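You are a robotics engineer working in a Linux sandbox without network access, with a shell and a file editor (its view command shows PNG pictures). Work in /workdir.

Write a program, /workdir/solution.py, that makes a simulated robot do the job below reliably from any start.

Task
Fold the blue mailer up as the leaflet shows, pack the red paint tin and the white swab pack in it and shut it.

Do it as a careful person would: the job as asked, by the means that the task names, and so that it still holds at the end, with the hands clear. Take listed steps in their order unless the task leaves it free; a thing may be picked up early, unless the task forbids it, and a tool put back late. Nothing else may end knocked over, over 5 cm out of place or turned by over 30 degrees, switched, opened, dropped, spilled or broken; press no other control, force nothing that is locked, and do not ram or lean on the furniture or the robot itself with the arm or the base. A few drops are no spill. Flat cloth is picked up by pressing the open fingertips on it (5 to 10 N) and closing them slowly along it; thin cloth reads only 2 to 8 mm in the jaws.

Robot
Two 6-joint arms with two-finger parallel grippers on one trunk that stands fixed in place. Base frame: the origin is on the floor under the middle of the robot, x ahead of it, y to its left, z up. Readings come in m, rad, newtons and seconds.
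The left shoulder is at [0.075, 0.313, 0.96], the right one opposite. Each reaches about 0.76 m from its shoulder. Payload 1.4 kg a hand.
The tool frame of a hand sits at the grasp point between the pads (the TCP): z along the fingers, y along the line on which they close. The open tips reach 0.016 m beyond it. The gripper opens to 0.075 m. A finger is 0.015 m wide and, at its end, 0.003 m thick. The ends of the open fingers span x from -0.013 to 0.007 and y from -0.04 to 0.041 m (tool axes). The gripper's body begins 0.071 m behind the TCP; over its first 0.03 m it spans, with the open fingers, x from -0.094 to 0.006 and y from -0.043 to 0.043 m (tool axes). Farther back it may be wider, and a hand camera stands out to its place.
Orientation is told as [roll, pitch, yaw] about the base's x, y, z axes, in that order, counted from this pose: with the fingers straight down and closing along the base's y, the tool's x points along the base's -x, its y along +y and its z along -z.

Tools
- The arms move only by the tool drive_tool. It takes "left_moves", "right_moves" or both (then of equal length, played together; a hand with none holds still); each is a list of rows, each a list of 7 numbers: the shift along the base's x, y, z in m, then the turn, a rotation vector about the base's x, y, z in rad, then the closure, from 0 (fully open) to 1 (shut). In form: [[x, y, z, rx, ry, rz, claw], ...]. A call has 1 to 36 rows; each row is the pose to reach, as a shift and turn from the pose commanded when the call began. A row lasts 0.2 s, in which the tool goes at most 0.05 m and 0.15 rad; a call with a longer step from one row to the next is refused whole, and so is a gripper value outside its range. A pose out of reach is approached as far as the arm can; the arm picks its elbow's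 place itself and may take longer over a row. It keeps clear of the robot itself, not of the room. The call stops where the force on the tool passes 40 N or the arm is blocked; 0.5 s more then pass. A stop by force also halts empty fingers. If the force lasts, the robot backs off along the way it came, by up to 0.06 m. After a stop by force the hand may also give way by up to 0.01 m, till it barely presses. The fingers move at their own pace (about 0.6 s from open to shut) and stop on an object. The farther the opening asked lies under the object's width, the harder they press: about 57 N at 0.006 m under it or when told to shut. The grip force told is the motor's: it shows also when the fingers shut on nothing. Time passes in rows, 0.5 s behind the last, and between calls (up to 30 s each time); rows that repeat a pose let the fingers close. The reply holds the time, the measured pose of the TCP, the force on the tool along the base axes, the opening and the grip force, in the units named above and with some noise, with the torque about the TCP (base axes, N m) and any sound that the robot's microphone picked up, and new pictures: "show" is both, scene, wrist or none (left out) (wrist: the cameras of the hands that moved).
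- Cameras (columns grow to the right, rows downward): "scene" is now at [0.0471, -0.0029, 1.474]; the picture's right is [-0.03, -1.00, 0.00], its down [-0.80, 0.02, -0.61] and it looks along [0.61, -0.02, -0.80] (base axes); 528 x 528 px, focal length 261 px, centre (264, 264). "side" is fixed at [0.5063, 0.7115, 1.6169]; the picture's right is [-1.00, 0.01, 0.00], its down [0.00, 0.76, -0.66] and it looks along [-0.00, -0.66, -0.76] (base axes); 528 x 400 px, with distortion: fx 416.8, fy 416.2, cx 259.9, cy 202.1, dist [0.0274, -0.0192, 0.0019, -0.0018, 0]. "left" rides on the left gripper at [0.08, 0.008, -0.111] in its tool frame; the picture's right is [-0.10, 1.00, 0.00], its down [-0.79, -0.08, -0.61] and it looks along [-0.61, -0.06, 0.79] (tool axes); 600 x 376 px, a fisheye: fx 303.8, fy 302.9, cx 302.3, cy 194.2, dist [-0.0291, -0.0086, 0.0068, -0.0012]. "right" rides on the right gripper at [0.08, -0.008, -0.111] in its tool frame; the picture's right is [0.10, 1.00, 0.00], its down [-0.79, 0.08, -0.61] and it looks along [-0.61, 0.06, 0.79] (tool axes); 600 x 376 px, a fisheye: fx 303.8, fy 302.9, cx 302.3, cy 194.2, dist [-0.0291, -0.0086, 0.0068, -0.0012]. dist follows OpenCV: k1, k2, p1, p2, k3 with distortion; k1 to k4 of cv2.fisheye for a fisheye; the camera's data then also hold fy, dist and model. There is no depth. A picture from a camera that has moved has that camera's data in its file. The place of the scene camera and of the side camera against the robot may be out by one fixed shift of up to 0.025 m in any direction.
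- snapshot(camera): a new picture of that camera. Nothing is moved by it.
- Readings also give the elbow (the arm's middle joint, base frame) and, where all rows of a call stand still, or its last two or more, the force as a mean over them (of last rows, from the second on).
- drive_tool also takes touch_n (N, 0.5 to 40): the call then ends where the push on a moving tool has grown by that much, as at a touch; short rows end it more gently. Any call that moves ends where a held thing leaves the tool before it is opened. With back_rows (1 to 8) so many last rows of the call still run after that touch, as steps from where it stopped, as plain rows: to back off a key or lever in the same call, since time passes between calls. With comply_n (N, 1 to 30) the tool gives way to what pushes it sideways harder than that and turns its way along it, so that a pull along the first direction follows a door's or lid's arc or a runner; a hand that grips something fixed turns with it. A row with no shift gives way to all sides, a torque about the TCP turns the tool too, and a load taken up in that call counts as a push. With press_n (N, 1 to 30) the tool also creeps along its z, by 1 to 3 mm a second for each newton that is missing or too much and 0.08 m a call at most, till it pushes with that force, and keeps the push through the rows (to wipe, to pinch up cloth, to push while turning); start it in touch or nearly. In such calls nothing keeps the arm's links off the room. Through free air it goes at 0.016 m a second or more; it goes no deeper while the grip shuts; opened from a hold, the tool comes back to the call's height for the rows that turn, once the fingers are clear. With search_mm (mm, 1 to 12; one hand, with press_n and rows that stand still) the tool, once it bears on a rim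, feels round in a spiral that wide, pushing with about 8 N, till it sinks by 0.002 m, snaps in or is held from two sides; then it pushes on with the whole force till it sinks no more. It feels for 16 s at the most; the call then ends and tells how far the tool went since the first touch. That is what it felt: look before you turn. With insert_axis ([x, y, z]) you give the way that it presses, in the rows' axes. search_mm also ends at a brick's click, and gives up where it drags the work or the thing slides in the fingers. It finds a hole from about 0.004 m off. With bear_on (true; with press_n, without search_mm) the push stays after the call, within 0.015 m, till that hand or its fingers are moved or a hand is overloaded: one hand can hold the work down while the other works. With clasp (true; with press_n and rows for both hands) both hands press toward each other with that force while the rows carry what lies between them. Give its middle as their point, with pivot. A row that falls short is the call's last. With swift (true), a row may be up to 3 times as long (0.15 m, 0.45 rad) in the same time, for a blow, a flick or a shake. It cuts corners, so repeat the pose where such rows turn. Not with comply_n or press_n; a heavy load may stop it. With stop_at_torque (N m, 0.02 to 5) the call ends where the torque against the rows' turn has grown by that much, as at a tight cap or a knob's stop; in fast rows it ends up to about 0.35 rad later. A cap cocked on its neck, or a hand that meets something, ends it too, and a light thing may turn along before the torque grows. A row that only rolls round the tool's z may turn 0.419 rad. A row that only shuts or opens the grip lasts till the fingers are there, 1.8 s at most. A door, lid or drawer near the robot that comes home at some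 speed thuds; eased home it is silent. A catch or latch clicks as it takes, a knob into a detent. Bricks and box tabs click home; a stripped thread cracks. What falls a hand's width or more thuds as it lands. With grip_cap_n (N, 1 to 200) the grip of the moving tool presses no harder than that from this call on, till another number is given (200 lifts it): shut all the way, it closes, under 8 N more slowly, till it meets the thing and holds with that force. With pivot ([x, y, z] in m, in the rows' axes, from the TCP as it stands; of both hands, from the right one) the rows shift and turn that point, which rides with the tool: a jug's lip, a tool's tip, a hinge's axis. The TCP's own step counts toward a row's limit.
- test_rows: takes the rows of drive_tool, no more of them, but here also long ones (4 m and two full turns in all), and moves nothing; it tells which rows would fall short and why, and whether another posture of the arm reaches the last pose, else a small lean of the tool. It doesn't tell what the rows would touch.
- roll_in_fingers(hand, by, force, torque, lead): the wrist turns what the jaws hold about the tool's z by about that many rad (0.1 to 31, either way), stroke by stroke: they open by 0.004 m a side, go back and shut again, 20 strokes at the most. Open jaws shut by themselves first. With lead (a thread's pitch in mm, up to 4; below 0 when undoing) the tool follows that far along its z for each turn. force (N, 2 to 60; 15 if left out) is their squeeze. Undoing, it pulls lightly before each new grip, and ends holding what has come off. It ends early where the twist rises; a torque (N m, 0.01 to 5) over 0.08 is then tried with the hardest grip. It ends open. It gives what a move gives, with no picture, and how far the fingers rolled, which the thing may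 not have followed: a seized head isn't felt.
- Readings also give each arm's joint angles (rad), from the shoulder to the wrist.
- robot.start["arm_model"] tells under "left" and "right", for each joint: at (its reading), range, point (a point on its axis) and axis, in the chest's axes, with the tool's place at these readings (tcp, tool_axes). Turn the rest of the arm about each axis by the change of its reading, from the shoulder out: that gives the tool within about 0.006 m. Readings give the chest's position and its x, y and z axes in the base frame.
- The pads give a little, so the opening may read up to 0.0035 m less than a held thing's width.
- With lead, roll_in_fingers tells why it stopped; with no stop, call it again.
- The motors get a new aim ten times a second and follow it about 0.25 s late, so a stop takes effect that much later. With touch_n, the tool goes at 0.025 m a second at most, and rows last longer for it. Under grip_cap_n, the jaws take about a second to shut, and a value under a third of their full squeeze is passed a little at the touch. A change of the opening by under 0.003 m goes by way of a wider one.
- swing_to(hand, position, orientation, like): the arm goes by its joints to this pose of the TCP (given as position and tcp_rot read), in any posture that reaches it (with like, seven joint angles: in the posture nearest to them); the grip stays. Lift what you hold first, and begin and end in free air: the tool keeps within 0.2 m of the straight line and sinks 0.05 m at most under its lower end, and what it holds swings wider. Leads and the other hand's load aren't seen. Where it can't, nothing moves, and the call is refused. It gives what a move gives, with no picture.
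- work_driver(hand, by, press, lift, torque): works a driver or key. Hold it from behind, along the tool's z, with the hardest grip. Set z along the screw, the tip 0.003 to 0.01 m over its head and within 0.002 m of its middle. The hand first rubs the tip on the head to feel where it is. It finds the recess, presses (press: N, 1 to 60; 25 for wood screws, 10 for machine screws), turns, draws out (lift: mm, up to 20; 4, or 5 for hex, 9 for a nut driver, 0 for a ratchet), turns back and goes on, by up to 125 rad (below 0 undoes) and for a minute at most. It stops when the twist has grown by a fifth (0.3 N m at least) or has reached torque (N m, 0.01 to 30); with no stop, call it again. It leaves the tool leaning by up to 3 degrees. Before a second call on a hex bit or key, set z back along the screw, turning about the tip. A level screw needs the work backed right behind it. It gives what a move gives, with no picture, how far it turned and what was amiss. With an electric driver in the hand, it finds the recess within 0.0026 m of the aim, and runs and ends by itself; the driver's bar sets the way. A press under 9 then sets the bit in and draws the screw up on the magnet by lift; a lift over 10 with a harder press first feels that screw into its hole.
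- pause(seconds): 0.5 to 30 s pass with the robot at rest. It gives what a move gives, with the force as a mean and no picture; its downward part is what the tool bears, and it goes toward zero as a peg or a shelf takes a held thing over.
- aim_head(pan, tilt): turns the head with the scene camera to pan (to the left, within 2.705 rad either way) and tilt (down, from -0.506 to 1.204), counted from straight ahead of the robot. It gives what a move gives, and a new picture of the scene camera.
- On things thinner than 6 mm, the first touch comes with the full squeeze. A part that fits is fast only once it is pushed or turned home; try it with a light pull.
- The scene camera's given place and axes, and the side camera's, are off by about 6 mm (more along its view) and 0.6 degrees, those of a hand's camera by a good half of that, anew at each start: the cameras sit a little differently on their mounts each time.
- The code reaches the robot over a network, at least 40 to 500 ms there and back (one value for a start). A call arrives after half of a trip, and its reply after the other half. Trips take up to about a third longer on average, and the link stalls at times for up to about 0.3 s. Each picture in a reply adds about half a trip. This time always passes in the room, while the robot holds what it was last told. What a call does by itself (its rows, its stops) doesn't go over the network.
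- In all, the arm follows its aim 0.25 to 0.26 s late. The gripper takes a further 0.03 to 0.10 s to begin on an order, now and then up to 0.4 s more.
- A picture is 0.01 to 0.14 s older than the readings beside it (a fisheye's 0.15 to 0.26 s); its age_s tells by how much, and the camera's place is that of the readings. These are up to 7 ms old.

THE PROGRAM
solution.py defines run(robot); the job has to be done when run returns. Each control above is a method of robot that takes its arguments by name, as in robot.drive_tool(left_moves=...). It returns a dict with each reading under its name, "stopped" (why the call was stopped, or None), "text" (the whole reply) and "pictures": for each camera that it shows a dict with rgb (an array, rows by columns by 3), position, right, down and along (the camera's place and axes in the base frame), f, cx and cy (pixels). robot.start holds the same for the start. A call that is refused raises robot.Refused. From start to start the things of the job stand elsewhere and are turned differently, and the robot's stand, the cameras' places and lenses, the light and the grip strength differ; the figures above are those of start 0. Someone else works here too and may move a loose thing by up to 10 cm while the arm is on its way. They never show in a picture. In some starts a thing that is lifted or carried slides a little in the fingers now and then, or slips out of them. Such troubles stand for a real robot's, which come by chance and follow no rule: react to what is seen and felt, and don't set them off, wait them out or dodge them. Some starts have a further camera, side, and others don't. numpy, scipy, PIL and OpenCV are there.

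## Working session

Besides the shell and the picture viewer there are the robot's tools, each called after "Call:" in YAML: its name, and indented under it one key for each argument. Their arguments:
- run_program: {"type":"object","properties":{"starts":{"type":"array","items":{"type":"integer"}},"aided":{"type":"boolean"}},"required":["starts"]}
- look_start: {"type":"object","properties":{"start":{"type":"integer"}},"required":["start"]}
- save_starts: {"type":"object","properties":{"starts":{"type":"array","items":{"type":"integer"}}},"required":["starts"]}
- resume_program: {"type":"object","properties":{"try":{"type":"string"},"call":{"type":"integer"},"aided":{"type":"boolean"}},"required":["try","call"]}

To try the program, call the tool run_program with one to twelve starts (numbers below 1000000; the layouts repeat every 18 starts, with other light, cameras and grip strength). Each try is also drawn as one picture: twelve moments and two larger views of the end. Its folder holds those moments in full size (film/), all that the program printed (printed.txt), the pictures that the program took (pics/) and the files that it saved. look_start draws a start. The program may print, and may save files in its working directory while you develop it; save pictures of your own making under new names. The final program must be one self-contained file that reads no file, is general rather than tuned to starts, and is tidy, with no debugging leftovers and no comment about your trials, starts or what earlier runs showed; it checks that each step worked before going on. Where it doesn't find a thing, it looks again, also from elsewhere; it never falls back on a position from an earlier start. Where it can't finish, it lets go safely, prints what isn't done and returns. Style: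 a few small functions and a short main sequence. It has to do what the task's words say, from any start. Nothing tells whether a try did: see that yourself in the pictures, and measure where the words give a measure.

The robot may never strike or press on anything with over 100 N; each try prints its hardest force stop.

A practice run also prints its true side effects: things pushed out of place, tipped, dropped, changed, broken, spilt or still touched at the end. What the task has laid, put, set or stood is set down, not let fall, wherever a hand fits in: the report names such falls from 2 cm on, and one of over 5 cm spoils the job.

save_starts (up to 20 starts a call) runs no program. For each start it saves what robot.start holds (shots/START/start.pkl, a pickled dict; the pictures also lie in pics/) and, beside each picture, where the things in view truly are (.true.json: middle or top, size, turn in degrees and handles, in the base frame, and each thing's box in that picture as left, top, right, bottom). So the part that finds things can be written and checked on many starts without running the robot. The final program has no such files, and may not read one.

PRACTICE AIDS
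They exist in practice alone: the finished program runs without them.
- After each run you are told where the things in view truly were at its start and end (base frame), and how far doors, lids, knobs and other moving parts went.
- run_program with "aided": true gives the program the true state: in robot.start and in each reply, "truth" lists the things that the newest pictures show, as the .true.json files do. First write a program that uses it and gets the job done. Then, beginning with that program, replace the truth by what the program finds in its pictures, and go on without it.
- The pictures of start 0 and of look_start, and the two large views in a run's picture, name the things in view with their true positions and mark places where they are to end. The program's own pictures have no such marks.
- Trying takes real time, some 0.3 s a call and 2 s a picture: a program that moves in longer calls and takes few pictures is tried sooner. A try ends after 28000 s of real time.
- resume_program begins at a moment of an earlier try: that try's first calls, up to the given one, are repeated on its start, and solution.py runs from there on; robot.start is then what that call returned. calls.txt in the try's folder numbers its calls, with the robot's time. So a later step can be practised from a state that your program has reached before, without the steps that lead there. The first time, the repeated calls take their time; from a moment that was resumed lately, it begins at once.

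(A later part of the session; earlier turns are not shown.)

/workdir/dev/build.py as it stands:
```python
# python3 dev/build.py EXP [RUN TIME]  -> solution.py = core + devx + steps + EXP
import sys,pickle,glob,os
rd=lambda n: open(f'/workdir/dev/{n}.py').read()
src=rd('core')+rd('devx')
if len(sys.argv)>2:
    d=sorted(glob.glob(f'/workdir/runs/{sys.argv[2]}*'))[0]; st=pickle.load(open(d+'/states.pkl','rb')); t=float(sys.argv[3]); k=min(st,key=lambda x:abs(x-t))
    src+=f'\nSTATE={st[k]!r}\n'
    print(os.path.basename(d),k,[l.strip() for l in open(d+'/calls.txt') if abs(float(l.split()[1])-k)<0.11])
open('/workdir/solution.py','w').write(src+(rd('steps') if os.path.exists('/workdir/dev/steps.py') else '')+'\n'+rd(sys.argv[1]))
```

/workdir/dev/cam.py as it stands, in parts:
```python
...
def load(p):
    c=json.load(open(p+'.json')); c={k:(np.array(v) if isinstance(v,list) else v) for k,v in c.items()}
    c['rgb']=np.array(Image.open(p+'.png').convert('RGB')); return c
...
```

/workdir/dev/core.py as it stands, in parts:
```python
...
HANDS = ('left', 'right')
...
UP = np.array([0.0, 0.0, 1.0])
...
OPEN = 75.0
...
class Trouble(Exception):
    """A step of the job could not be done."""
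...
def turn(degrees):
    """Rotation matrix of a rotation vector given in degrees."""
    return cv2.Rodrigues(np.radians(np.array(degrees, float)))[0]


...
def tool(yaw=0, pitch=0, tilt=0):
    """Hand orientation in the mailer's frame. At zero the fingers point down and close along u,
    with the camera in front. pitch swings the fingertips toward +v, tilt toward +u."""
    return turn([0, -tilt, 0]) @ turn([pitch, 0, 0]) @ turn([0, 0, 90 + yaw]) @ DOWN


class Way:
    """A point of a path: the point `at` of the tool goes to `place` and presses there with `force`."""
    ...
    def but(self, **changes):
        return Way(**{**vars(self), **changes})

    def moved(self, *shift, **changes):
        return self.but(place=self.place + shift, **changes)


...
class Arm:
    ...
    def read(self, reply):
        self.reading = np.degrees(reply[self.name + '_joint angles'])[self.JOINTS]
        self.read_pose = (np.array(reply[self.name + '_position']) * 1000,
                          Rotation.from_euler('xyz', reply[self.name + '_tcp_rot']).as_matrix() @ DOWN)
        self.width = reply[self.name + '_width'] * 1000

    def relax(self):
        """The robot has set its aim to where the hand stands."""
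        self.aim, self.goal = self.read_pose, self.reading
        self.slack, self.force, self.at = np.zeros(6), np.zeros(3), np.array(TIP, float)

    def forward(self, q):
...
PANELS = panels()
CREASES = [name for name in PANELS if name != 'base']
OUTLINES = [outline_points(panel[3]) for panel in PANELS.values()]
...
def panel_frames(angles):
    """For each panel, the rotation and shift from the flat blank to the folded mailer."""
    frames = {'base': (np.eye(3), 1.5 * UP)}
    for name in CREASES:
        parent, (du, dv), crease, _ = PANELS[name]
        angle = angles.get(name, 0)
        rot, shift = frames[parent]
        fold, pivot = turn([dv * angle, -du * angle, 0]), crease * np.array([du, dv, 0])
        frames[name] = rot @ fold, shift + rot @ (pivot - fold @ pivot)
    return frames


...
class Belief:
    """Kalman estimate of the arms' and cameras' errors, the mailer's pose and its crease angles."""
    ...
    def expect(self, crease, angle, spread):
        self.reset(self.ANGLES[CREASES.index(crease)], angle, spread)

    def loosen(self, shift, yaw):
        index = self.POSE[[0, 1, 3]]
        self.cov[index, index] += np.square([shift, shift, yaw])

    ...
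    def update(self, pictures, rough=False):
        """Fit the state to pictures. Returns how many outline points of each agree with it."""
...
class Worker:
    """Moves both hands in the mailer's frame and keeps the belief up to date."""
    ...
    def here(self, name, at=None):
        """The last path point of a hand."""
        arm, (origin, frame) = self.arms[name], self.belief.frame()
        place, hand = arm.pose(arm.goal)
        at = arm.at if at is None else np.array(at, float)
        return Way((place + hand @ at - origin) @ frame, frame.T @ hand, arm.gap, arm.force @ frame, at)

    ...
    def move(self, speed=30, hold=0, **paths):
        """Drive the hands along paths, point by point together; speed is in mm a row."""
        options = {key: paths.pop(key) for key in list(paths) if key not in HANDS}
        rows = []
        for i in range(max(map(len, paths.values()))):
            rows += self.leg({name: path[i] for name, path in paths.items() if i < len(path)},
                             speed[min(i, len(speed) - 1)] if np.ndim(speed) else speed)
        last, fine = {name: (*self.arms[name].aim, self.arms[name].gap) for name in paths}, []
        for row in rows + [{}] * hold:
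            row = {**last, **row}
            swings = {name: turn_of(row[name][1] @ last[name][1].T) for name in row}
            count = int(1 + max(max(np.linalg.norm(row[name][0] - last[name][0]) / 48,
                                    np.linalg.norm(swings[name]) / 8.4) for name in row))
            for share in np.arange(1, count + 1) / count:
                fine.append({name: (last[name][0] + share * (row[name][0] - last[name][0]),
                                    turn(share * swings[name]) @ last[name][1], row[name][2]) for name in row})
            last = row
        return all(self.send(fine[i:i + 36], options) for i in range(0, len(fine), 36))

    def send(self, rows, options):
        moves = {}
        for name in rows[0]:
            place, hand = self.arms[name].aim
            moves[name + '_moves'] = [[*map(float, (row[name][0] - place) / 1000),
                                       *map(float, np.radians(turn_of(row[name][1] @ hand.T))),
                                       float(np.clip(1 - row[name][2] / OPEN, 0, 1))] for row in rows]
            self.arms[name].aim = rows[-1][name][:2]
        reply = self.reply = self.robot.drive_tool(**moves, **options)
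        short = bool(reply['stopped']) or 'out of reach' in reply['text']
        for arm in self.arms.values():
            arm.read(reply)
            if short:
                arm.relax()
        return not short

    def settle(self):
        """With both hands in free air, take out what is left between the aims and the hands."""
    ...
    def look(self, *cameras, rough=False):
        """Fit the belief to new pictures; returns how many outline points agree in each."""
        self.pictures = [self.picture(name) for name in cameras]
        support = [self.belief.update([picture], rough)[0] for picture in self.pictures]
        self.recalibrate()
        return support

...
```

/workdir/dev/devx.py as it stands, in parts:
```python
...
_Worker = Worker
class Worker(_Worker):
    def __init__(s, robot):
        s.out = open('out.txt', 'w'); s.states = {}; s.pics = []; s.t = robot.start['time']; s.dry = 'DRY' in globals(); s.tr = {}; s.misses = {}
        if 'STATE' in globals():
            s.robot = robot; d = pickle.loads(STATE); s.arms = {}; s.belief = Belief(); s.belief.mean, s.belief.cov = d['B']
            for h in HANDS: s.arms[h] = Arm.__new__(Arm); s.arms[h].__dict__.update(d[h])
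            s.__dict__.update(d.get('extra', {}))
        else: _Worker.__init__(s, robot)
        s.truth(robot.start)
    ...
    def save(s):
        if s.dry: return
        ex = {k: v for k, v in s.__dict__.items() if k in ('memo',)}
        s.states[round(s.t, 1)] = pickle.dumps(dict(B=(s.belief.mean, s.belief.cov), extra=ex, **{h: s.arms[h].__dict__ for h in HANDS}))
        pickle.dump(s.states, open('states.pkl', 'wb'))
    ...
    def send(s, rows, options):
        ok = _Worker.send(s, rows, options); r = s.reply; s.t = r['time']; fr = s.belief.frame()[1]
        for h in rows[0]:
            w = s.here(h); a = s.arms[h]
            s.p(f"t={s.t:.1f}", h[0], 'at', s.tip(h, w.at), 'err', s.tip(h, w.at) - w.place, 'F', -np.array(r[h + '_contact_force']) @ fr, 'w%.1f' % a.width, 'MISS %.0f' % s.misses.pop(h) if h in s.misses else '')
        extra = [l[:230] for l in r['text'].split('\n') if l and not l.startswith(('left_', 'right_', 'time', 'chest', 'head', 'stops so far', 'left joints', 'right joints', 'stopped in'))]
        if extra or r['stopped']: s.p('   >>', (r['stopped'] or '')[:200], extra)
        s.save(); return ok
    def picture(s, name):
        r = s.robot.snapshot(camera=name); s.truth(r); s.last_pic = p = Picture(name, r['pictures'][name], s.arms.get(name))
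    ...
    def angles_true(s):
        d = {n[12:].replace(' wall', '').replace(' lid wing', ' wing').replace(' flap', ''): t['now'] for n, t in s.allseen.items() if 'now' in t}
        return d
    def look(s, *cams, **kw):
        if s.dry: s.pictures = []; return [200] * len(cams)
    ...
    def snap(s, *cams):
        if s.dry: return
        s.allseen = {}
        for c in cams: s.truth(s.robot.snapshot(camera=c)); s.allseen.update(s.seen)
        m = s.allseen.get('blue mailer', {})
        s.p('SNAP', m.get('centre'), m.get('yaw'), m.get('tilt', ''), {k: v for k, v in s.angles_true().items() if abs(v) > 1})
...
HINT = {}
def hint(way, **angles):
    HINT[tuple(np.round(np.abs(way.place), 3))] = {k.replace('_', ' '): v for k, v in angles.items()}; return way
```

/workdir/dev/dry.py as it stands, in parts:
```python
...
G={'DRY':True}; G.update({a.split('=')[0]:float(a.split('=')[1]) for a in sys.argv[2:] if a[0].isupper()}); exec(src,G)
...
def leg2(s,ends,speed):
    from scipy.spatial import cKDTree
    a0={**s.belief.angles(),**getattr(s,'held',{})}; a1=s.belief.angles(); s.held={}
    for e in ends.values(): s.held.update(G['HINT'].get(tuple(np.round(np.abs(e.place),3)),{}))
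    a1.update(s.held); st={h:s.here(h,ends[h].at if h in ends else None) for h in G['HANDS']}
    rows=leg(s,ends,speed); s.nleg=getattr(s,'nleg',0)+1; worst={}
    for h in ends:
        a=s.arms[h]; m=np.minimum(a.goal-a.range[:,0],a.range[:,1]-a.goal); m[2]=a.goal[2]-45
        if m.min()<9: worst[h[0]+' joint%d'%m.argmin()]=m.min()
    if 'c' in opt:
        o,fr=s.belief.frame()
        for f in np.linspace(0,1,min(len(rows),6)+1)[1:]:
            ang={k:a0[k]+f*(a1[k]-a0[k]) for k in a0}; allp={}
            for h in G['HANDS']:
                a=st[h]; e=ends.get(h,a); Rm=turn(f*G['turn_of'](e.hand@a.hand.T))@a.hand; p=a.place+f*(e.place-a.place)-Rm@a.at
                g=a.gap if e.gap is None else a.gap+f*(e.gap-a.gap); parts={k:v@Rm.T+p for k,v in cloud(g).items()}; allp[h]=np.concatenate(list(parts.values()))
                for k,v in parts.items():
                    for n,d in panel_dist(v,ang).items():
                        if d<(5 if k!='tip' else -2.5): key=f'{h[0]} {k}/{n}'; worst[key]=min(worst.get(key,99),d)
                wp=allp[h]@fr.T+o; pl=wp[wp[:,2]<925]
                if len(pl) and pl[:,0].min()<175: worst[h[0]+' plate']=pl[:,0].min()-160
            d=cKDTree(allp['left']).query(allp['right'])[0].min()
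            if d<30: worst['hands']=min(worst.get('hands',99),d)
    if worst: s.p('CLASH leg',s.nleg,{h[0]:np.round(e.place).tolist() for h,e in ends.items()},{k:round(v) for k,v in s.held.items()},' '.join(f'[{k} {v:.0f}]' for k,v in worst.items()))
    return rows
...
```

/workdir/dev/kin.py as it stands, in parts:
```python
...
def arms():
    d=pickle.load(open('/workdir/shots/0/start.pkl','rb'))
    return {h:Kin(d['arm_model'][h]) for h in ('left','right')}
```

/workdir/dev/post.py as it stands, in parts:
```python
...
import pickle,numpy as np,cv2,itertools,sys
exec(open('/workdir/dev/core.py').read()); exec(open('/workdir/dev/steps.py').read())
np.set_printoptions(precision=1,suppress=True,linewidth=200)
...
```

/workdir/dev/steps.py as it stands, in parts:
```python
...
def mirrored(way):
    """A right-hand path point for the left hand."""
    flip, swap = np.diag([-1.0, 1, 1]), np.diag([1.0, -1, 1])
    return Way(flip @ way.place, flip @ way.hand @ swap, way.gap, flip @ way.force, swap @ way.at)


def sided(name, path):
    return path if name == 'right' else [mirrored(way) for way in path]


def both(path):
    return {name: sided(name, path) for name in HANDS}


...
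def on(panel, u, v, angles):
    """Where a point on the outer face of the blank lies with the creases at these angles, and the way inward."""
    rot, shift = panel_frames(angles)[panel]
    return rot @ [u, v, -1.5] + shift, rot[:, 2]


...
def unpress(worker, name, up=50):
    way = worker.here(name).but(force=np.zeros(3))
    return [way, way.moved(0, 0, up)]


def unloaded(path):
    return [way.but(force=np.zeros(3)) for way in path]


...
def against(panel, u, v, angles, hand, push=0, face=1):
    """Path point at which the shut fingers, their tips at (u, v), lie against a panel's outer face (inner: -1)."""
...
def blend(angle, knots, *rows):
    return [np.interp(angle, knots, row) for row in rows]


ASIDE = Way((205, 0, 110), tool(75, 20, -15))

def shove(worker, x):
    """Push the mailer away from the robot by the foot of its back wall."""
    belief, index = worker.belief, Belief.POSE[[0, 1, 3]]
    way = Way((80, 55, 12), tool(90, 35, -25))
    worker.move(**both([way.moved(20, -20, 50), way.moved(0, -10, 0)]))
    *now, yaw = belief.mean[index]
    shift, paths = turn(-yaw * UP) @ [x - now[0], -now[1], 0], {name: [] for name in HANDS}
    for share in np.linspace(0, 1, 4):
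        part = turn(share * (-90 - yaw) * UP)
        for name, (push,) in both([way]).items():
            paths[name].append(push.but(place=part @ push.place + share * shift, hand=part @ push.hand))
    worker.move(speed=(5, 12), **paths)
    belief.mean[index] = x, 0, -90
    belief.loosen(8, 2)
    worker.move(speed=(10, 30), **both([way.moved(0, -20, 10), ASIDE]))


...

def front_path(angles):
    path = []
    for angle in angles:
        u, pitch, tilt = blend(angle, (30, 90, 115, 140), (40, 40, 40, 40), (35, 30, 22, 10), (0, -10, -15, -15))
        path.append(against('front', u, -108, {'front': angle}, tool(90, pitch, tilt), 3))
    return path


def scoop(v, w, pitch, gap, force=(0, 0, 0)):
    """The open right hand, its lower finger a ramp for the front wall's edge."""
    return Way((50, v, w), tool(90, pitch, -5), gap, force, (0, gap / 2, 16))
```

View /workdir/pics/a.png

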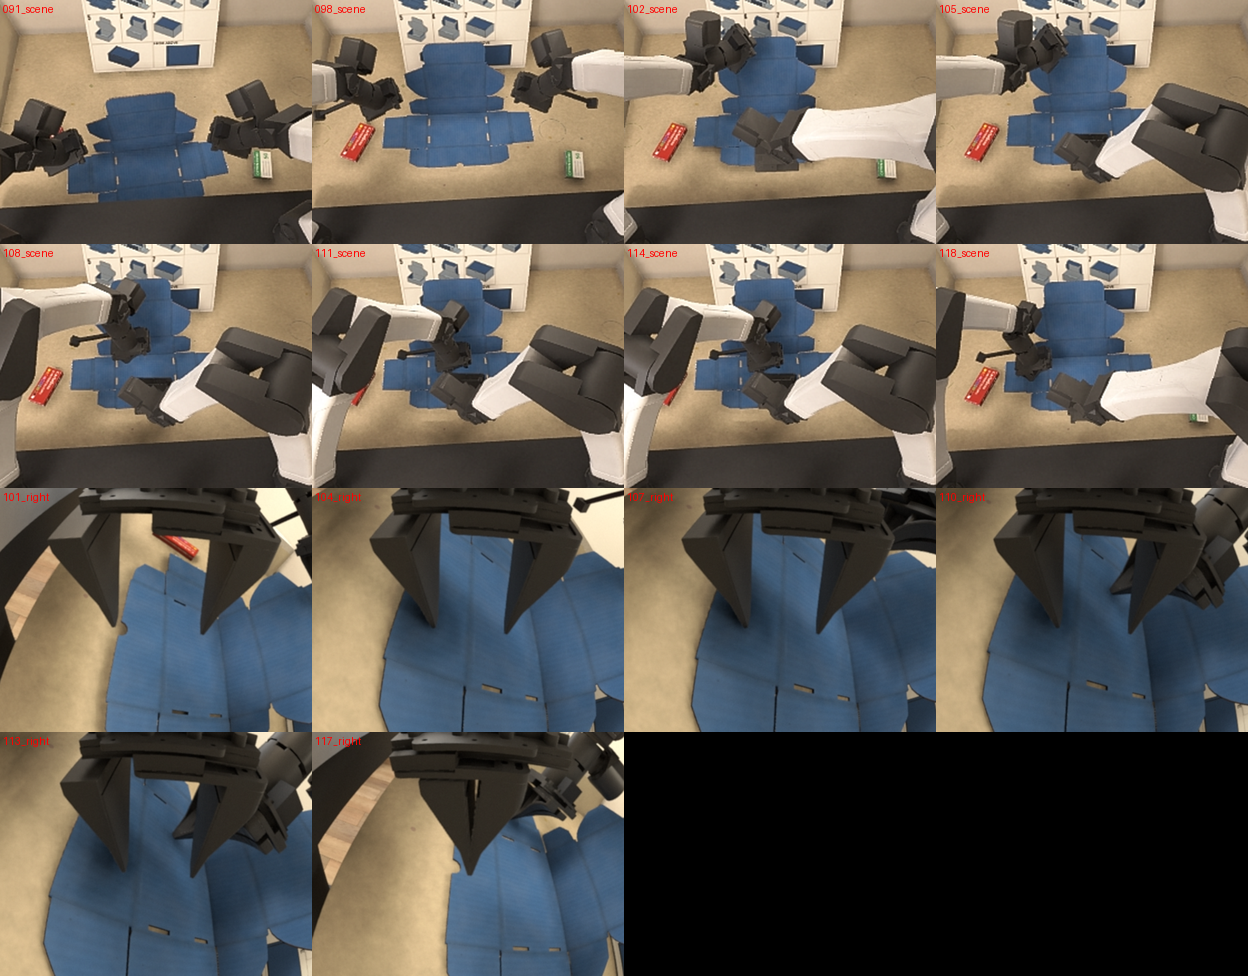

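```bash
cd /workdir
python3 - <<'EOF'
s=open('dev/core.py').read()
s=s.replace("CREASES = [name for name in PANELS if name != 'base']","CREASES = [*list(PANELS)[1:], 'base']")
s=s.replace('''    """For each panel, the rotation and shift from the flat blank to the folded mailer."""
    frames = {'base': (np.eye(3), 1.5 * UP)}
    for name in CREASES:
''','''    """For each panel, the rotation and shift from the flat blank to the folded mailer.
    The angle of the base tells how far the whole is tipped back on the foot of its back wall."""
    tipped, foot = turn([-angles.get('base', 0), 0, 0]), np.array([0, 59, 0])
    frames = {'base': (tipped, 1.5 * UP + foot - tipped @ foot)}
    for name in CREASES[:-1]:
''')
s=s.replace('''        short = bool(reply['stopped']) or 'out of reach' in reply['text']
        for arm in self.arms.values():
            arm.read(reply)
            if short:
                arm.relax()
        return not short
''','''        for arm in self.arms.values():
            arm.read(reply)
            if reply['stopped']:
                arm.relax()
        if reply['stopped'] or 'out of reach' in reply['text']:
            raise Trouble('a hand was stopped')
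''')
s=s.replace("        return all(self.send(fine[i:i + 36], options) for i in range(0, len(fine), 36))","        for i in range(0, len(fine), 36):\n            self.send(fine[i:i + 36], options)")
open('dev/core.py','w').write(s)
s=open('dev/devx.py').read()
s=s.replace("s.belief.mean, s.belief.cov = d['B']","n = len(d['B'][0]); s.belief.mean[:n], s.belief.cov[:n, :n] = d['B']")
s=s.replace("        ok = _Worker.send(s, rows, options); r = s.reply;","        try: _Worker.send(s, rows, options); err = None\n        except Trouble as e: err = e\n        r = s.reply;")
s=s.replace("        s.save(); return ok","        s.save()\n        if err: raise err")
s=s.replace("if 'now' in t}\n        return d","if 'now' in t}\n        if 'blue mailer' in s.allseen: d['base'] = s.allseen['blue mailer'].get('tilt', 0)\n        return d")
open('dev/devx.py','w').write(s)
s=open('dev/steps.py').read()
i=s.index("def shove"); j=s.index("def front_path"); s=s[:i]+s[j:]
i=s.index("def scoop"); s=s[:i]+'''def topple_path():
    """Path on which the shut left hand lays the upright lid back on the table, so that the base rears up."""
    path = []
    for slope in (86, 70, 55, 40, 25, 10, 0):
        pitch, tilt = blend(slope, (0, 86), (25, 45), (25, 45))
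        back = max(65, slope)
        path.append(against('lid', -45, 228, {'back': back, 'base': back - slope}, tool(-90, pitch, tilt), face=-1))
    return [path[0].moved(-40, -40, 0)] + path + [path[-1].but(force=(0, 0, -4))]


def grasp_front(base, front, gap, u=30, depth=24):
    """The right hand astride the front wall."""
    angles = {'base': base, 'front': front}
    place, inward = on('front', u, depth - 123, angles)
    return hint(Way(place + 1.5 * inward, tool(90, 90 - base - front, 0), gap), **angles)


'''
open('dev/steps.py','w').write(s)
EOF
cat > dev/e10.py <<'EOF'
def run(robot):
    w=Worker(robot); B=w.belief
    if w.dry:
        B.expect('right wing',27,5); B.expect('back',82,1)
        w.move(**both([ASIDE]))
    w.move(speed=(30,12), left=topple_path(), right=[Way((215,-40,190), tool(70,20,-25), OPEN)])
    B.expect('back',68,8); B.expect('base',68,8); B.loosen(5,3)
    w.look('right','left','scene',rough=True)
    base=B.angles()['base']
    w.move(speed=(30,15), right=[grasp_front(base,0,OPEN,depth=-30), grasp_front(base,0,OPEN)])
    w.snap('right','scene')
    w.move(right=[grasp_front(base,0,0)], hold=3)
    w.move(left=unpress(w,'left')+[w.here('left').moved(-150,-60,140,force=np.zeros(3)), mirrored(ASIDE)])
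    for part in ([(base-10,15),(base-20,35),(base-30,52)], [(20,75),(10,90),(0,103)]):
        w.move(speed=10, right=[grasp_front(a,f,0).but(force=(0,0,-2)) for a,f in part]); w.snap('right','left','scene')
EOF
python3 dev/build.py e10 036 114.3; python3 dev/dry.py 10 c x=295
```

```text
036_start10 114.3 ['64 114.3 s drive_tool']
time 24
leg 13 {'r': [30, -0, 148]} {'base': 68, 'front': 0} [r tip/front -8] [r finger/front -1]
leg 14 {'l': [-45, 228, 7]} {} [r tip/front -8] [r finger/front -1]
leg 15 {'l': [-45, 228, 57]} {} [r tip/front -8] [r finger/front -1]
leg 16 {'l': [-195, 168, 147]} {} [r tip/front -8] [r finger/front -1]
leg 17 {'l': [-205, 0, 110]} {} [r tip/front -8] [r finger/front -1]
leg 18 {'r': [30, -15, 140]} {'base': 58, 'front': 15} [r tip/front -8] [r finger/front -9]
leg 19 {'r': [30, -25, 129]} {'base': 48, 'front': 35} [r tip/front -8] [r finger/front -9]
leg 20 {'r': [30, -34, 114]} {'base': 38, 'front': 52} [r tip/front -8] [r finger/front -8]
leg 21 {'r': [30, -48, 82]} {'base': 20, 'front': 75} [r tip/front -8] [r finger/front -8]
leg 22 {'r': [30, -50, 61]} {'base': 10, 'front': 90} [r tip/front -8] [r finger/front -8]
leg 23 {'r': [30, -50, 40]} {'base': 0, 'front': 103} [r tip/front -8] [r finger/front -1]
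```

Call:
resume_program:
  try: "036_start10"
  call: 64
  aided: true

```text
start 10: the program crashed; ended at 131 s after 5 calls; force stops 0; side effects: kit box lid is still touched; picture: runs/037_start10/film.png
truly, at the start (base frame, m): blue mailer middle [0.344, -0.004, 0.741], turned -76.0 degrees; red paint tin middle [0.382, 0.308, 0.749], turned 156.0 degrees; blue mailer inside top [0.348, -0.003, 0.743], turned -76.0 degrees; white swab pack middle [0.27, -0.332, 0.75], turned -10.0 degrees; blue mailer right wall top middle [0.385, -0.166, 0.741], turned to 0.0 degrees (shut 90.0, open 0.0); blue mailer right inner wall middle [0.394, -0.2, 0.741], turned to 0.0 degrees (shut 90.0, open 0.0); blue mailer right outer wall middle [0.376, -0.131, 0.741], turned to -0.0 degrees (shut 90.0, open 0.0); blue mailer right front ear middle [0.287, -0.144, 0.741], turned to -0.0 degrees (shut 90.0, open 0.0); blue mailer right back ear middle [0.461, -0.1, 0.741], turned to 0.0 degrees (shut 90.0, open 0.0); blue mailer left front ear middle [0.227, 0.091, 0.741], turned to -0.0 degrees (shut 90.0, open 0.0); blue mailer left outer wall middle [0.312, 0.123, 0.741], turned to -0.0 degrees (shut 90.0, open 0.0); blue mailer left wall top middle [0.303, 0.157, 0.741], turned to 0.0 degrees (shut 90.0, open 0.0); blue mailer front wall middle [0.256, -0.027, 0.741], turned to 0.0 degrees (shut 90.0, open 0.0); blue mailer left inner wall middle [0.294, 0.192, 0.741], turned to 0.0 degrees (shut 90.0, open 0.0); blue mailer left back ear middle [0.402, 0.135, 0.741], turned to 0.0 degrees (shut 90.0, open 0.0); blue mailer back wall middle [0.433, 0.018, 0.741], turned to -0.0 degrees (shut 90.0, open 0.0)
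truly, at the end (base frame, m): blue mailer middle [0.331, 0.007, 0.797], turned -86.0 degrees; red paint tin middle [0.382, 0.308, 0.749], turned 156.0 degrees; blue mailer inside top [0.334, 0.008, 0.794], turned -86.0 degrees; white swab pack middle [0.27, -0.332, 0.75], turned -10.0 degrees; blue mailer lid middle [0.474, 0.018, 0.742], turned to 0.2 degrees (shut 90.0, open 0.0); blue mailer left lid wing middle [0.467, 0.129, 0.742], turned to 0.1 degrees (shut 90.0, open 0.0); blue mailer tuck flap middle [0.56, 0.025, 0.742], turned to 0.5 degrees (shut 90.0, open 0.0); blue mailer front wall middle [0.299, 0.005, 0.882], turned to 0.0 degrees (shut 90.0, open 0.0); blue mailer right front ear middle [0.309, -0.116, 0.881], turned to 0.0 degrees (shut 90.0, open 0.0); blue mailer back wall middle [0.385, 0.011, 0.742], turned to 69.0 degrees (shut 90.0, open 0.0); blue mailer left back ear middle [0.374, 0.132, 0.742], turned to -0.1 degrees (shut 90.0, open 0.0); blue mailer right lid wing middle [0.483, -0.09, 0.752], turned to 26.7 degrees (shut 90.0, open 0.0); blue mailer left front ear middle [0.291, 0.126, 0.882], turned to 1.2 degrees (shut 90.0, open 0.0); blue mailer right outer wall middle [0.341, -0.123, 0.797], turned to 0.0 degrees (shut 90.0, open 0.0); blue mailer left outer wall middle [0.322, 0.138, 0.797], turned to 0.0 degrees (shut 90.0, open 0.0); blue mailer left wall top middle [0.319, 0.174, 0.797], turned to 1.2 degrees (shut 90.0, open 0.0)
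truly, parts that move: blue mailer right wall top turns from 90 (shut) to 0 (open) degrees: 0 at the start, 0 to 0 on the way, 0 at the end; blue mailer right inner wall turns from 90 (shut) to 0 (open) degrees: 0 at the start, 0 to 0 on the way, 0 at the end; blue mailer right outer wall turns from 90 (shut) to 0 (open) degrees: -0 at the start, -0 to -0 on the way, 0 at the end; blue mailer right front ear turns from 90 (shut) to 0 (open) degrees: -0 at the start, -0 to -0 on the way, 0 at the end; blue mailer right back ear turns from 90 (shut) to 0 (open) degrees: 0 at the start, -7.4 to 0 on the way, -7.4 at the end; blue mailer left front ear turns from 90 (shut) to 0 (open) degrees: -0 at the start, -0 to 1.3 on the way, 1.2 at the end; blue mailer left outer wall turns from 90 (shut) to 0 (open) degrees: -0 at the start, -0.1 to -0 on the way, 0 at the end; blue mailer left wall top turns from 90 (shut) to 0 (open) degrees: 0 at the start, 0 to 1.2 on the way, 1.2 at the end
Traceback (most recent call last):
  File "solution.py", line 849, in run
    w.move(speed=(30,15), right=[grasp_front(base,0,OPEN,depth=-30), grasp_front(base,0,OPEN)])
    ~~~~~~^^^^^^^^^^^^^^^^^^^^^^^^^^^^^^^^^^^^^^^^^^^^^^^^^^^^^^^^^^^^^^^^^^^^^^^^^^^^^^^^^^^^^
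  File "solution.py", line 491, in move
    self.send(fine[i:i + 36], options)
    ~~~~~~~~~^^^^^^^^^^^^^^^^^^^^^^^^^
  File "solution.py", line 585, in send
    if err: raise err
            ^^^^^^^^^
  File "solution.py", line 576, in send
    try: _Worker.send(s, rows, options); err = None
         ~~~~~~~~~~~~^^^^^^^^^^^^^^^^^^
  File "solution.py", line 507, in send
    raise Trouble('a hand was stopped')
<run_path>.Trouble: a hand was stopped
```

```bash
cd /workdir; cat $(ls -d runs/* | tail -1)/out.txt | cut -c1-260; python3 dev/mon.py last 4 0.65 scene@: right@: left@:
```

```text
t=122.5 l at [-45.  225.1   5. ] err [ 0.  -2.8 -1.6] F [-0.5  1.5 -5.9] w0.0 
t=122.5 r at [214.4 -39.4 191.8] err [-0.6  0.4  1.7] F [1.3 0.3 0.7] w74.7 
LOOK ('right', 'left', 'scene') [231, 45, 166] [299.1   5.1 740.5 -85.2] true [0.331, 0.007, 0.797] -86.0 back=67/69.0 lid=2/0.2 lbe=-8/-0.1 rbe=-6/? rw=20/26.7 base=69/69
t=131.2 r at [ 33.2 -17.9 197.9] err [  3.4 -20.5  48.8] F [-2.9  1.4  0. ] w74.7 
   >>  ['right hand out of reach, approached as far as the arm can: row 7 (row 7: the arm would meet the other arm; short by 0.004 m and 0.017 rad)']
```

View /workdir/pics/a.png

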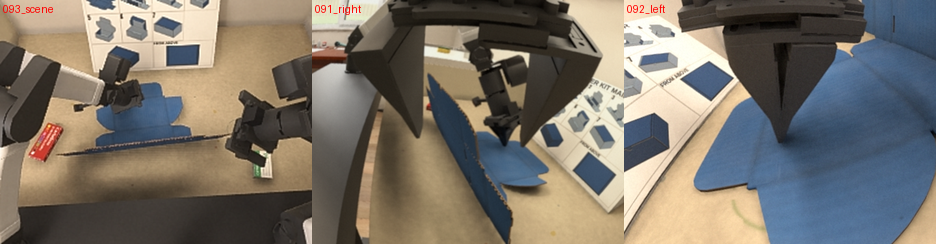

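```bash
cd /workdir; cat > dev/e10.py <<'EOF'
def run(robot):
    w=Worker(robot); B=w.belief
    if w.dry:
        B.expect('right wing',27,5); B.expect('back',69,1); B.expect('base',69,1)
        w.move(left=topple_path()[-1:], right=[Way((215,-40,190), tool(70,20,-25), OPEN)])
    base=B.angles()['base']
    w.move(speed=30, left=unpress(w,'left')+[mirrored(Way((220,110,150), tool(60,20,-20)))])
    w.move(speed=(30,15), right=[grasp_front(base,0,OPEN,depth=-30), grasp_front(base,0,OPEN)])
    w.snap('right','scene')
    w.move(right=[grasp_front(base,0,0)], hold=3)
    for part in ([(base-10,15),(base-20,35),(base-30,52)], [(20,75),(10,90),(0,103)]):
        w.move(speed=10, right=[grasp_front(a,f,0).but(force=(0,0,-2)) for a,f in part]); w.snap('right','left','scene')
EOF
python3 dev/build.py e10 037 122.5; python3 dev/dry.py 10 c x=299 | grep -v "r tip/front"; cat > /tmp/q.py <<'EOF'
import sys; sys.path.insert(0,'/workdir/dev')
from post import *
def segs(a,q):
    p,R,pts,ax=a.forward(q); return p,R,pts,ax
for run,t in (('037',131.2),('036',155.0),('036',160.4),('035',74.1),('035',70.8),('035',102.3)):
    import glob; st=pickle.load(open(glob.glob(f'/workdir/runs/{run}*')[0]+'/states.pkl','rb')); d=pickle.loads(st[min(st,key=lambda k:abs(k-t))])
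    print(run,t)
    for h in HANDS:
        p,R,pts,ax=segs(ARM[h],d[h]['reading']); print(' ',h,p,'\n   ',np.round(pts[2:]).tolist())
a=ARM['right']; p,R,pts,ax=a.forward(a.reading); print((pts-p)@R, ax@R)
EOF
python3 /tmp/q.py
```

```text
037_start10 122.5 ['65 122.5 s drive_tool']
time 16
037 131.2
  left [499.7  68.9 763.2] 
    [[233.0, 205.0, 1155.0], [390.0, 118.0, 977.0], [456.0, 82.0, 940.0], [444.0, 83.0, 889.0]]
  right [288.5 -50.5 951.1] 
    [[107.0, -219.0, 1213.0], [232.0, -3.0, 1180.0], [256.0, 37.0, 1110.0], [246.0, 1.0, 1072.0]]
036 155.0
  left [406.7  28.8 759.4] 
    [[227.0, 177.0, 1145.0], [395.0, 54.0, 1003.0], [439.0, 22.0, 939.0], [408.0, 32.0, 898.0]]
  right [366.8 -66.6 772.1] 
    [[161.0, -160.0, 1175.0], [245.0, -44.0, 968.0], [284.0, 10.0, 917.0], [285.0, -20.0, 873.0]]
036 160.4
  left [407.9  29.1 759.8] 
    [[228.0, 177.0, 1145.0], [396.0, 54.0, 1003.0], [440.0, 22.0, 940.0], [409.0, 33.0, 898.0]]
  right [369.1 -64.7 778. ] 
    [[159.0, -162.0, 1177.0], [246.0, -42.0, 973.0], [285.0, 12.0, 922.0], [287.0, -18.0, 879.0]]
035 74.1
  left [260.   21.  756.2] 
    [[143.0, 159.0, 1181.0], [230.0, 9.0, 998.0], [256.0, -36.0, 932.0], [242.0, -7.0, 890.0]]
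  right [350.6 -69.7 860.6] 
    [[232.0, -241.0, 1168.0], [440.0, -170.0, 1044.0], [474.0, -158.0, 968.0], [427.0, -147.0, 945.0]]
035 70.8
  left [260.   21.  756.2] 
    [[143.0, 159.0, 1181.0], [230.0, 9.0, 998.0], [256.0, -36.0, 932.0], [242.0, -7.0, 890.0]]
  right [385.1 -78.  849.6] 
    [[233.0, -261.0, 1172.0], [421.0, -220.0, 1010.0], [475.0, -208.0, 947.0], [436.0, -187.0, 918.0]]
035 102.3
  left [296.4 163.9 756.5] 
    [[216.0, 284.0, 1186.0], [323.0, 273.0, 958.0], [372.0, 269.0, 890.0], [335.0, 250.0, 858.0]]
  right [291.9 -39.3 809.2] 
    [[198.0, -194.0, 1174.0], [365.0, -65.0, 1037.0], [397.0, -41.0, 963.0], [356.0, -52.0, 931.0]]
[[ 281.9 -103.4   36.8]
 [ 262.9  -97.1   -4.1]
 [ 196.4  -74.  -258.5]
 [ -43.8    0.7 -240.3]
 [ -81.7   11.8 -166.2]
 [ -44.    -0.  -131. ]] [[ 0.   0.  -1. ]
 [ 0.3  1.   0. ]
 [ 0.3  1.   0. ]
 [ 0.3  1.   0. ]
 [ 1.  -0.3  0. ]
 [-0.   0.   1. ]]
```

Call:
resume_program:
  try: "037_start10"
  call: 65
  aided: true

```text
start 10: the program ran to its end; ended at 143 s after 13 calls; force stops 0; side effects: kit box front is still touched; picture: runs/038_start10/film.png
truly, at the start (base frame, m): blue mailer middle [0.344, -0.004, 0.741], turned -76.0 degrees; red paint tin middle [0.382, 0.308, 0.749], turned 156.0 degrees; blue mailer inside top [0.348, -0.003, 0.743], turned -76.0 degrees; white swab pack middle [0.27, -0.332, 0.75], turned -10.0 degrees; blue mailer right wall top middle [0.385, -0.166, 0.741], turned to 0.0 degrees (shut 90.0, open 0.0); blue mailer right inner wall middle [0.394, -0.2, 0.741], turned to 0.0 degrees (shut 90.0, open 0.0); blue mailer right outer wall middle [0.376, -0.131, 0.741], turned to -0.0 degrees (shut 90.0, open 0.0); blue mailer right front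 ear middle [0.287, -0.144, 0.741], turned to -0.0 degrees (shut 90.0, open 0.0); blue mailer right back ear middle [0.461, -0.1, 0.741], turned to 0.0 degrees (shut 90.0, open 0.0); blue mailer left front ear middle [0.227, 0.091, 0.741], turned to -0.0 degrees (shut 90.0, open 0.0); blue mailer left outer wall middle [0.312, 0.123, 0.741], turned to -0.0 degrees (shut 90.0, open 0.0); blue mailer left wall top middle [0.303, 0.157, 0.741], turned to 0.0 degrees (shut 90.0, open 0.0); blue mailer front wall middle [0.256, -0.027, 0.741], turned to 0.0 degrees (shut 90.0, open 0.0); blue mailer left inner wall middle [0.294, 0.192, 0.741], turned to 0.0 degrees (shut 90.0, open 0.0); blue mailer left back ear middle [0.402, 0.135, 0.741], turned to 0.0 degrees (shut 90.0, open 0.0); blue mailer back wall middle [0.433, 0.018, 0.741], turned to -0.0 degrees (shut 90.0, open 0.0)
truly, at the end (base frame, m): blue mailer middle [0.293, 0.004, 0.742], turned -86.0 degrees; red paint tin middle [0.382, 0.308, 0.749], turned 156.0 degrees; blue mailer inside top [0.297, 0.004, 0.743], turned -86.0 degrees; white swab pack middle [0.27, -0.332, 0.75], turned -10.0 degrees; blue mailer front wall middle [0.241, 0.0, 0.773], turned to 102.3 degrees (shut 90.0, open 0.0); blue mailer right front ear middle [0.25, -0.121, 0.772], turned to 0.0 degrees (shut 90.0, open 0.0); blue mailer right outer wall middle [0.303, -0.127, 0.742], turned to 0.1 degrees (shut 90.0, open 0.0); blue mailer back wall middle [0.364, 0.009, 0.772], turned to 68.3 degrees (shut 90.0, open 0.0); blue mailer left lid wing middle [0.389, 0.122, 0.856], turned to 0.1 degrees (shut 90.0, open 0.0); blue mailer right back ear middle [0.374, -0.112, 0.77], turned to -4.4 degrees (shut 90.0, open 0.0); blue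 mailer right wall top middle [0.306, -0.163, 0.742], turned to 0.0 degrees (shut 90.0, open 0.0); blue mailer left front ear middle [0.232, 0.121, 0.772], turned to 1.2 degrees (shut 90.0, open 0.0); blue mailer lid middle [0.397, 0.012, 0.855], turned to 0.1 degrees (shut 90.0, open 0.0); blue mailer left back ear middle [0.356, 0.13, 0.77], turned to -4.4 degrees (shut 90.0, open 0.0); blue mailer right lid wing middle [0.395, -0.097, 0.86], turned to 26.7 degrees (shut 90.0, open 0.0); blue mailer left outer wall middle [0.283, 0.134, 0.742], turned to 0.3 degrees (shut 90.0, open 0.0)
truly, parts that move: blue mailer right wall top turns from 90 (shut) to 0 (open) degrees: 0 at the start, 0 to 0 on the way, 0 at the end; blue mailer right inner wall turns from 90 (shut) to 0 (open) degrees: 0 at the start, 0 to 0 on the way, 0 at the end; blue mailer right outer wall turns from 90 (shut) to 0 (open) degrees: -0 at the start, -0 to 0.1 on the way, 0.1 at the end; blue mailer right front ear turns from 90 (shut) to 0 (open) degrees: -0 at the start, -0 to -0 on the way, 0 at the end; blue mailer right back ear turns from 90 (shut) to 0 (open) degrees: 0 at the start, -7.4 to 0 on the way, -4.4 at the end; blue mailer left front ear turns from 90 (shut) to 0 (open) degrees: -0 at the start, -0 to 1.3 on the way, 1.2 at the end; blue mailer left outer wall turns from 90 (shut) to 0 (open) degrees: -0 at the start, -0.1 to 0.3 on the way, 0.3 at the end; blue mailer left wall top turns from 90 (shut) to 0 (open) degrees: 0 at the start, 0 to 1.2 on the way, 1.2 at the end
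```

```bash
cd /workdir; cat $(ls -d runs/* | tail -1)/out.txt | cut -c1-260; python3 dev/mon.py last 4 0.65 scene@: right@: left@:
```

```text
t=125.7 l at [-219.6  109.5  149.9] err [ 0.4 -0.4 -0.1] F [-2.3 -3.6 -0.5] w0.0 
t=129.1 r at [ 30.    1.6 147.1] err [ 0.2 -1.  -2.1] F [ 3.2 -0.7 -0.1] w74.7 
SNAP [0.331, 0.007, 0.797] -86.0 69 {'left top': 1.2, 'left front ear': 1.2, 'back': 69.0, 'base': 69}
t=132.7 r at [ 30.8   2.5 145.8] err [ 1.  -0.1 -3.4] F [ 2.7 -1.4 -2.8] w2.3 
t=134.9 r at [ 29.6 -30.2 118.9] err [-0.2  1.6  3.1] F [-1.7  3.2 -2.2] w2.3 
SNAP [0.305, 0.006, 0.782] -86.0 42 {'front': 47.4, 'left front ear': 1.2, 'left top': 1.2, 'back': 68.1, 'left back ear': -2.7, 'right back ear': -2.7, 'base': 42}
t=140.3 r at [ 29.9 -50.   38.4] err [ 0.  -0.1 -2.1] F [-1.   2.5 -2.4] w2.3 
SNAP [0.293, 0.004, 0.742] -86.0 0 {'front': 102.3, 'back': 68.3, 'right back ear': -4.4, 'left front ear': 1.2, 'left back ear': -4.4, 'right wing': 26.7}
```

View /workdir/pics/a.png

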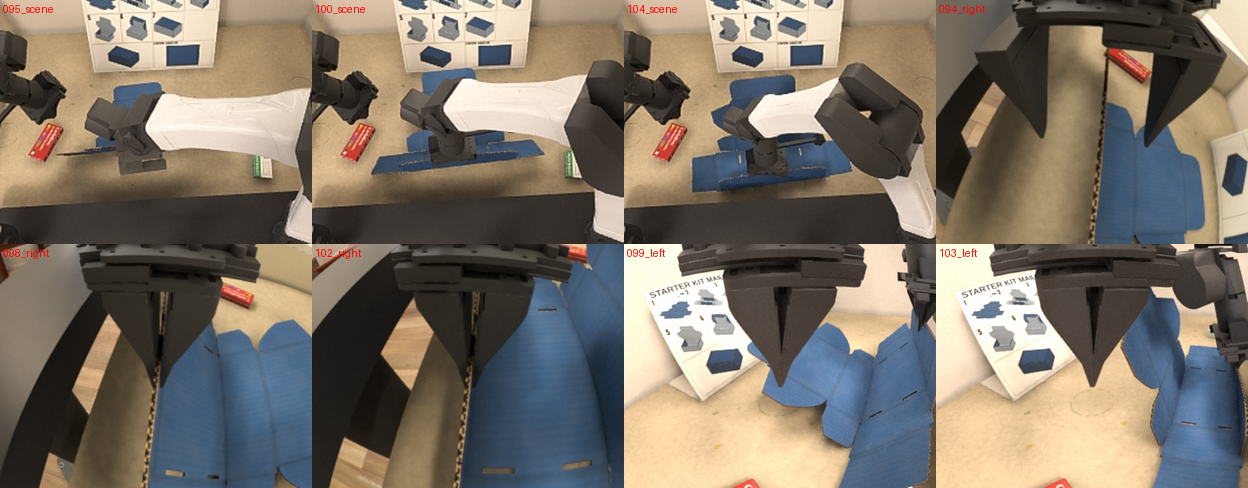

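```bash
cd /workdir
python3 - <<'EOF'
s=open('dev/steps.py').read()
i=s.index("def front_path"); j=s.index("def topple_path"); s=s[:i]+s[j:]
i=s.index("def grasp_front"); s=s[:i]+'''def grasp_front(base, front, gap=0, depth=24, press=0):
    """The right hand astride the front wall."""
    angles = {'base': base, 'front': front}
    place, inward = on('front', 62, depth - 123, angles)
    return hint(Way(place + 1.5 * inward, turn([90 - base - front, 0, 0]) @ tool(90, 0, -30), gap, (0, 0, -press)), **angles)


def carry(worker, name, x, y):
    """Slide the mailer, which this hand holds, to (x, y), square to the robot."""
    belief, index = worker.belief, Belief.POSE[[0, 1, 3]]
    *now, yaw = belief.mean[index]
    way, swing = worker.here(name), turn((-90 - yaw) * UP)
    shift = turn(-yaw * UP) @ [x - now[0], y - now[1], 0]
    worker.move(speed=15, **{name: [way.but(place=swing @ way.place + shift, hand=swing @ way.hand)]})
    belief.mean[index] = x, y, -90
    belief.loosen(3, 2)


def ear_path(wall, slope, angles):
    """Path on which the shut right hand swings an ear in; the wall stands at this slope."""
    path, sign = [], 1 if wall == 'back' else -1
    for angle in angles:
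        if wall == 'front':
            yaw, pitch, tilt = blend(angle, (0, 90, 150), (60, 70, 80), (15, 0, -12), (-35, -38, -35))
        else:
            yaw, pitch, tilt = blend(angle, (0, 45, 90, 150), (0, 20, 70, 90), (-5, 0, 10, 22), (-48, -45, -38, -35))
        path.append(against(f'right {wall} ear', 131, sign * 80, {wall: slope, f'right {wall} ear': angle}, tool(yaw, pitch, tilt), 2))
    return path


def side_way(outer, top, tilt, push, v=-20, base=0):
    return against('right inner', 212, v, {'right outer': outer, 'right top': top, 'base': base}, tool(0, 0, tilt), push)


def die(u, w, gap, tilt, force=(0, 0, 0)):
    """The open right hand over its side wall, the inner fingertip at (u, w)."""
    return Way((u, -8, w), tool(0, 0, tilt), gap, force, (0, gap / 2, 16))


'''
s=s.replace("    return Way(flip @ way.place, flip @ way.hand @ swap, way.gap, flip @ way.force, swap @ way.at)",
"    key = tuple(np.round(np.abs(way.place), 3)); HINT['m', key] = {k.replace('right', 'left'): v for k, v in HINT.get(key, {}).items()}\n    return Way(flip @ way.place, flip @ way.hand @ swap, way.gap, flip @ way.force, swap @ way.at)")
open('dev/steps.py','w').write(s)
s=open('dev/dry.py').read()
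s=s.replace("for e in ends.values(): s.held.update(G['HINT'].get(tuple(np.round(np.abs(e.place),3)),{}))",
"for h,e in ends.items():\n        key=tuple(np.round(np.abs(e.place),3)); s.held.update(G['HINT'].get(('m',key),G['HINT'].get(key,{})) if h=='left' else G['HINT'].get(key,{}))")
s=s.replace("if d<30: worst['hands']","if d<45: worst['hands']")
s=s.replace("if d<(5 if k!='tip' else -2.5):","if d<dict(tip=-3,finger=-1.5).get(k,5) and not (g<1 and n=='front' and k in ('tip','finger') and abs(p[1]+59)<45 and abs(Rm[1,1])>0.7 and abs(abs((p+Rm@G['TIP'])[0])-62)<3):")
open('dev/dry.py','w').write(s)
EOF
cat > dev/e10.py <<'EOF'
def run(robot):
    w=Worker(robot); B=w.belief; L=lambda p: sided('left',p)
    if w.dry:
        B.expect('right wing',27,5); B.expect('back',69,1); B.expect('base',69,1)
        w.move(left=topple_path()[-1:], right=[Way((215,-40,190), tool(70,20,-25), OPEN)])
    base=B.angles()['base']
    w.move(speed=30, left=unpress(w,'left')+[mirrored(Way((220,110,150), tool(60,20,-20)))])
    w.move(speed=(30,15), right=[grasp_front(base,0,OPEN,depth=-30), grasp_front(base,0,OPEN)])
    w.move(right=[grasp_front(base,0)], hold=2)
    w.move(speed=12, right=[grasp_front(a,f,press=2) for a,f in [(base-10,15),(base-20,35),(base-30,52),(20,75),(10,90),(0,105),(0,88)]])
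    B.expect('base',0,0.1); B.expect('front',88,3); B.expect('back',68,5)
    carry(w,'right',350,0)
    w.move(left=L([ASIDE]),hold=1); w.look('left','scene',rough=True)
    path=ear_path('front',88,range(0,151,15))
    w.move(speed=(30,15,10), left=L([path[0].moved(30,-25,60,force=np.zeros(3)),path[0].moved(0,-10,0,force=np.zeros(3))]+path[:5])); w.snap('left','scene')
    w.move(speed=10, left=L(path[5:])); w.snap('left','scene')
    back=unloaded(path[-2:4:-1])
    w.move(speed=15, left=L(back+[ASIDE])); w.snap('left','scene')
    B.expect('left front ear',80,10)
    path=ear_path('back',75,range(0,151,15))
    w.move(speed=(30,15,15,10), left=L([path[0].moved(60,10,40,force=np.zeros(3)),path[0].moved(40,18,0,force=np.zeros(3)),path[0].moved(0,18,0,force=np.zeros(3))]+path[:4])); w.snap('left','scene')
    w.move(speed=10, left=L(path[4:7])); w.snap('left','scene')
    w.move(speed=10, left=L(path[7:])); w.snap('left','scene')
    back=unloaded(path[-2:4:-1])
    w.move(speed=15, left=L(back+[ASIDE]),hold=1)
    B.expect('left back ear',80,10); B.expect('back',70,10); B.loosen(2,2); w.look('left','scene',rough=True)
EOF
python3 dev/build.py e10 037 122.5; python3 dev/dry.py 10 c x=299
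```

```text
037_start10 122.5 ['65 122.5 s drive_tool']
time 45
leg 7 {'r': [62, 2, 149]} {'base': 69, 'front': 0} [r tip/front -8] [r finger/front -9]
leg 8 {'r': [62, -13, 141]} {'base': 59, 'front': 15} [r tip/front -8] [r finger/front -9]
leg 17 {'l': [-161, -100, 82]} {} [l plate -22]
leg 18 {'l': [-131, -85, 22]} {} [l plate -7]
leg 19 {'l': [-131, -75, 22]} {'front': 88, 'left front ear': 0} [l plate 3]
leg 20 {'l': [-134, -66, 22]} {'front': 88, 'left front ear': 15} [l plate 11]
leg 42 {'l': [-125, 44, 27]} {'back': 75, 'left back ear': 45} [l body/left wing -10]
leg 43 {'l': [-117, 36, 29]} {'back': 75, 'left back ear': 60} [l finger/left wing -12] [l body/left wing -13]
leg 44 {'l': [-112, 33, 30]} {'back': 75, 'left back ear': 75} [l finger/left wing -13] [l body/left wing -12]
leg 45 {'l': [-104, 30, 31]} {'back': 75, 'left back ear': 90} [l body/left wing -13]
leg 54 {'l': [-112, 33, 30]} {'back': 75, 'left back ear': 75} [l body/left wing -13] [l finger/left wing -9]
leg 55 {'l': [-205, 0, 110]} {} [l body/left wing 3]
```

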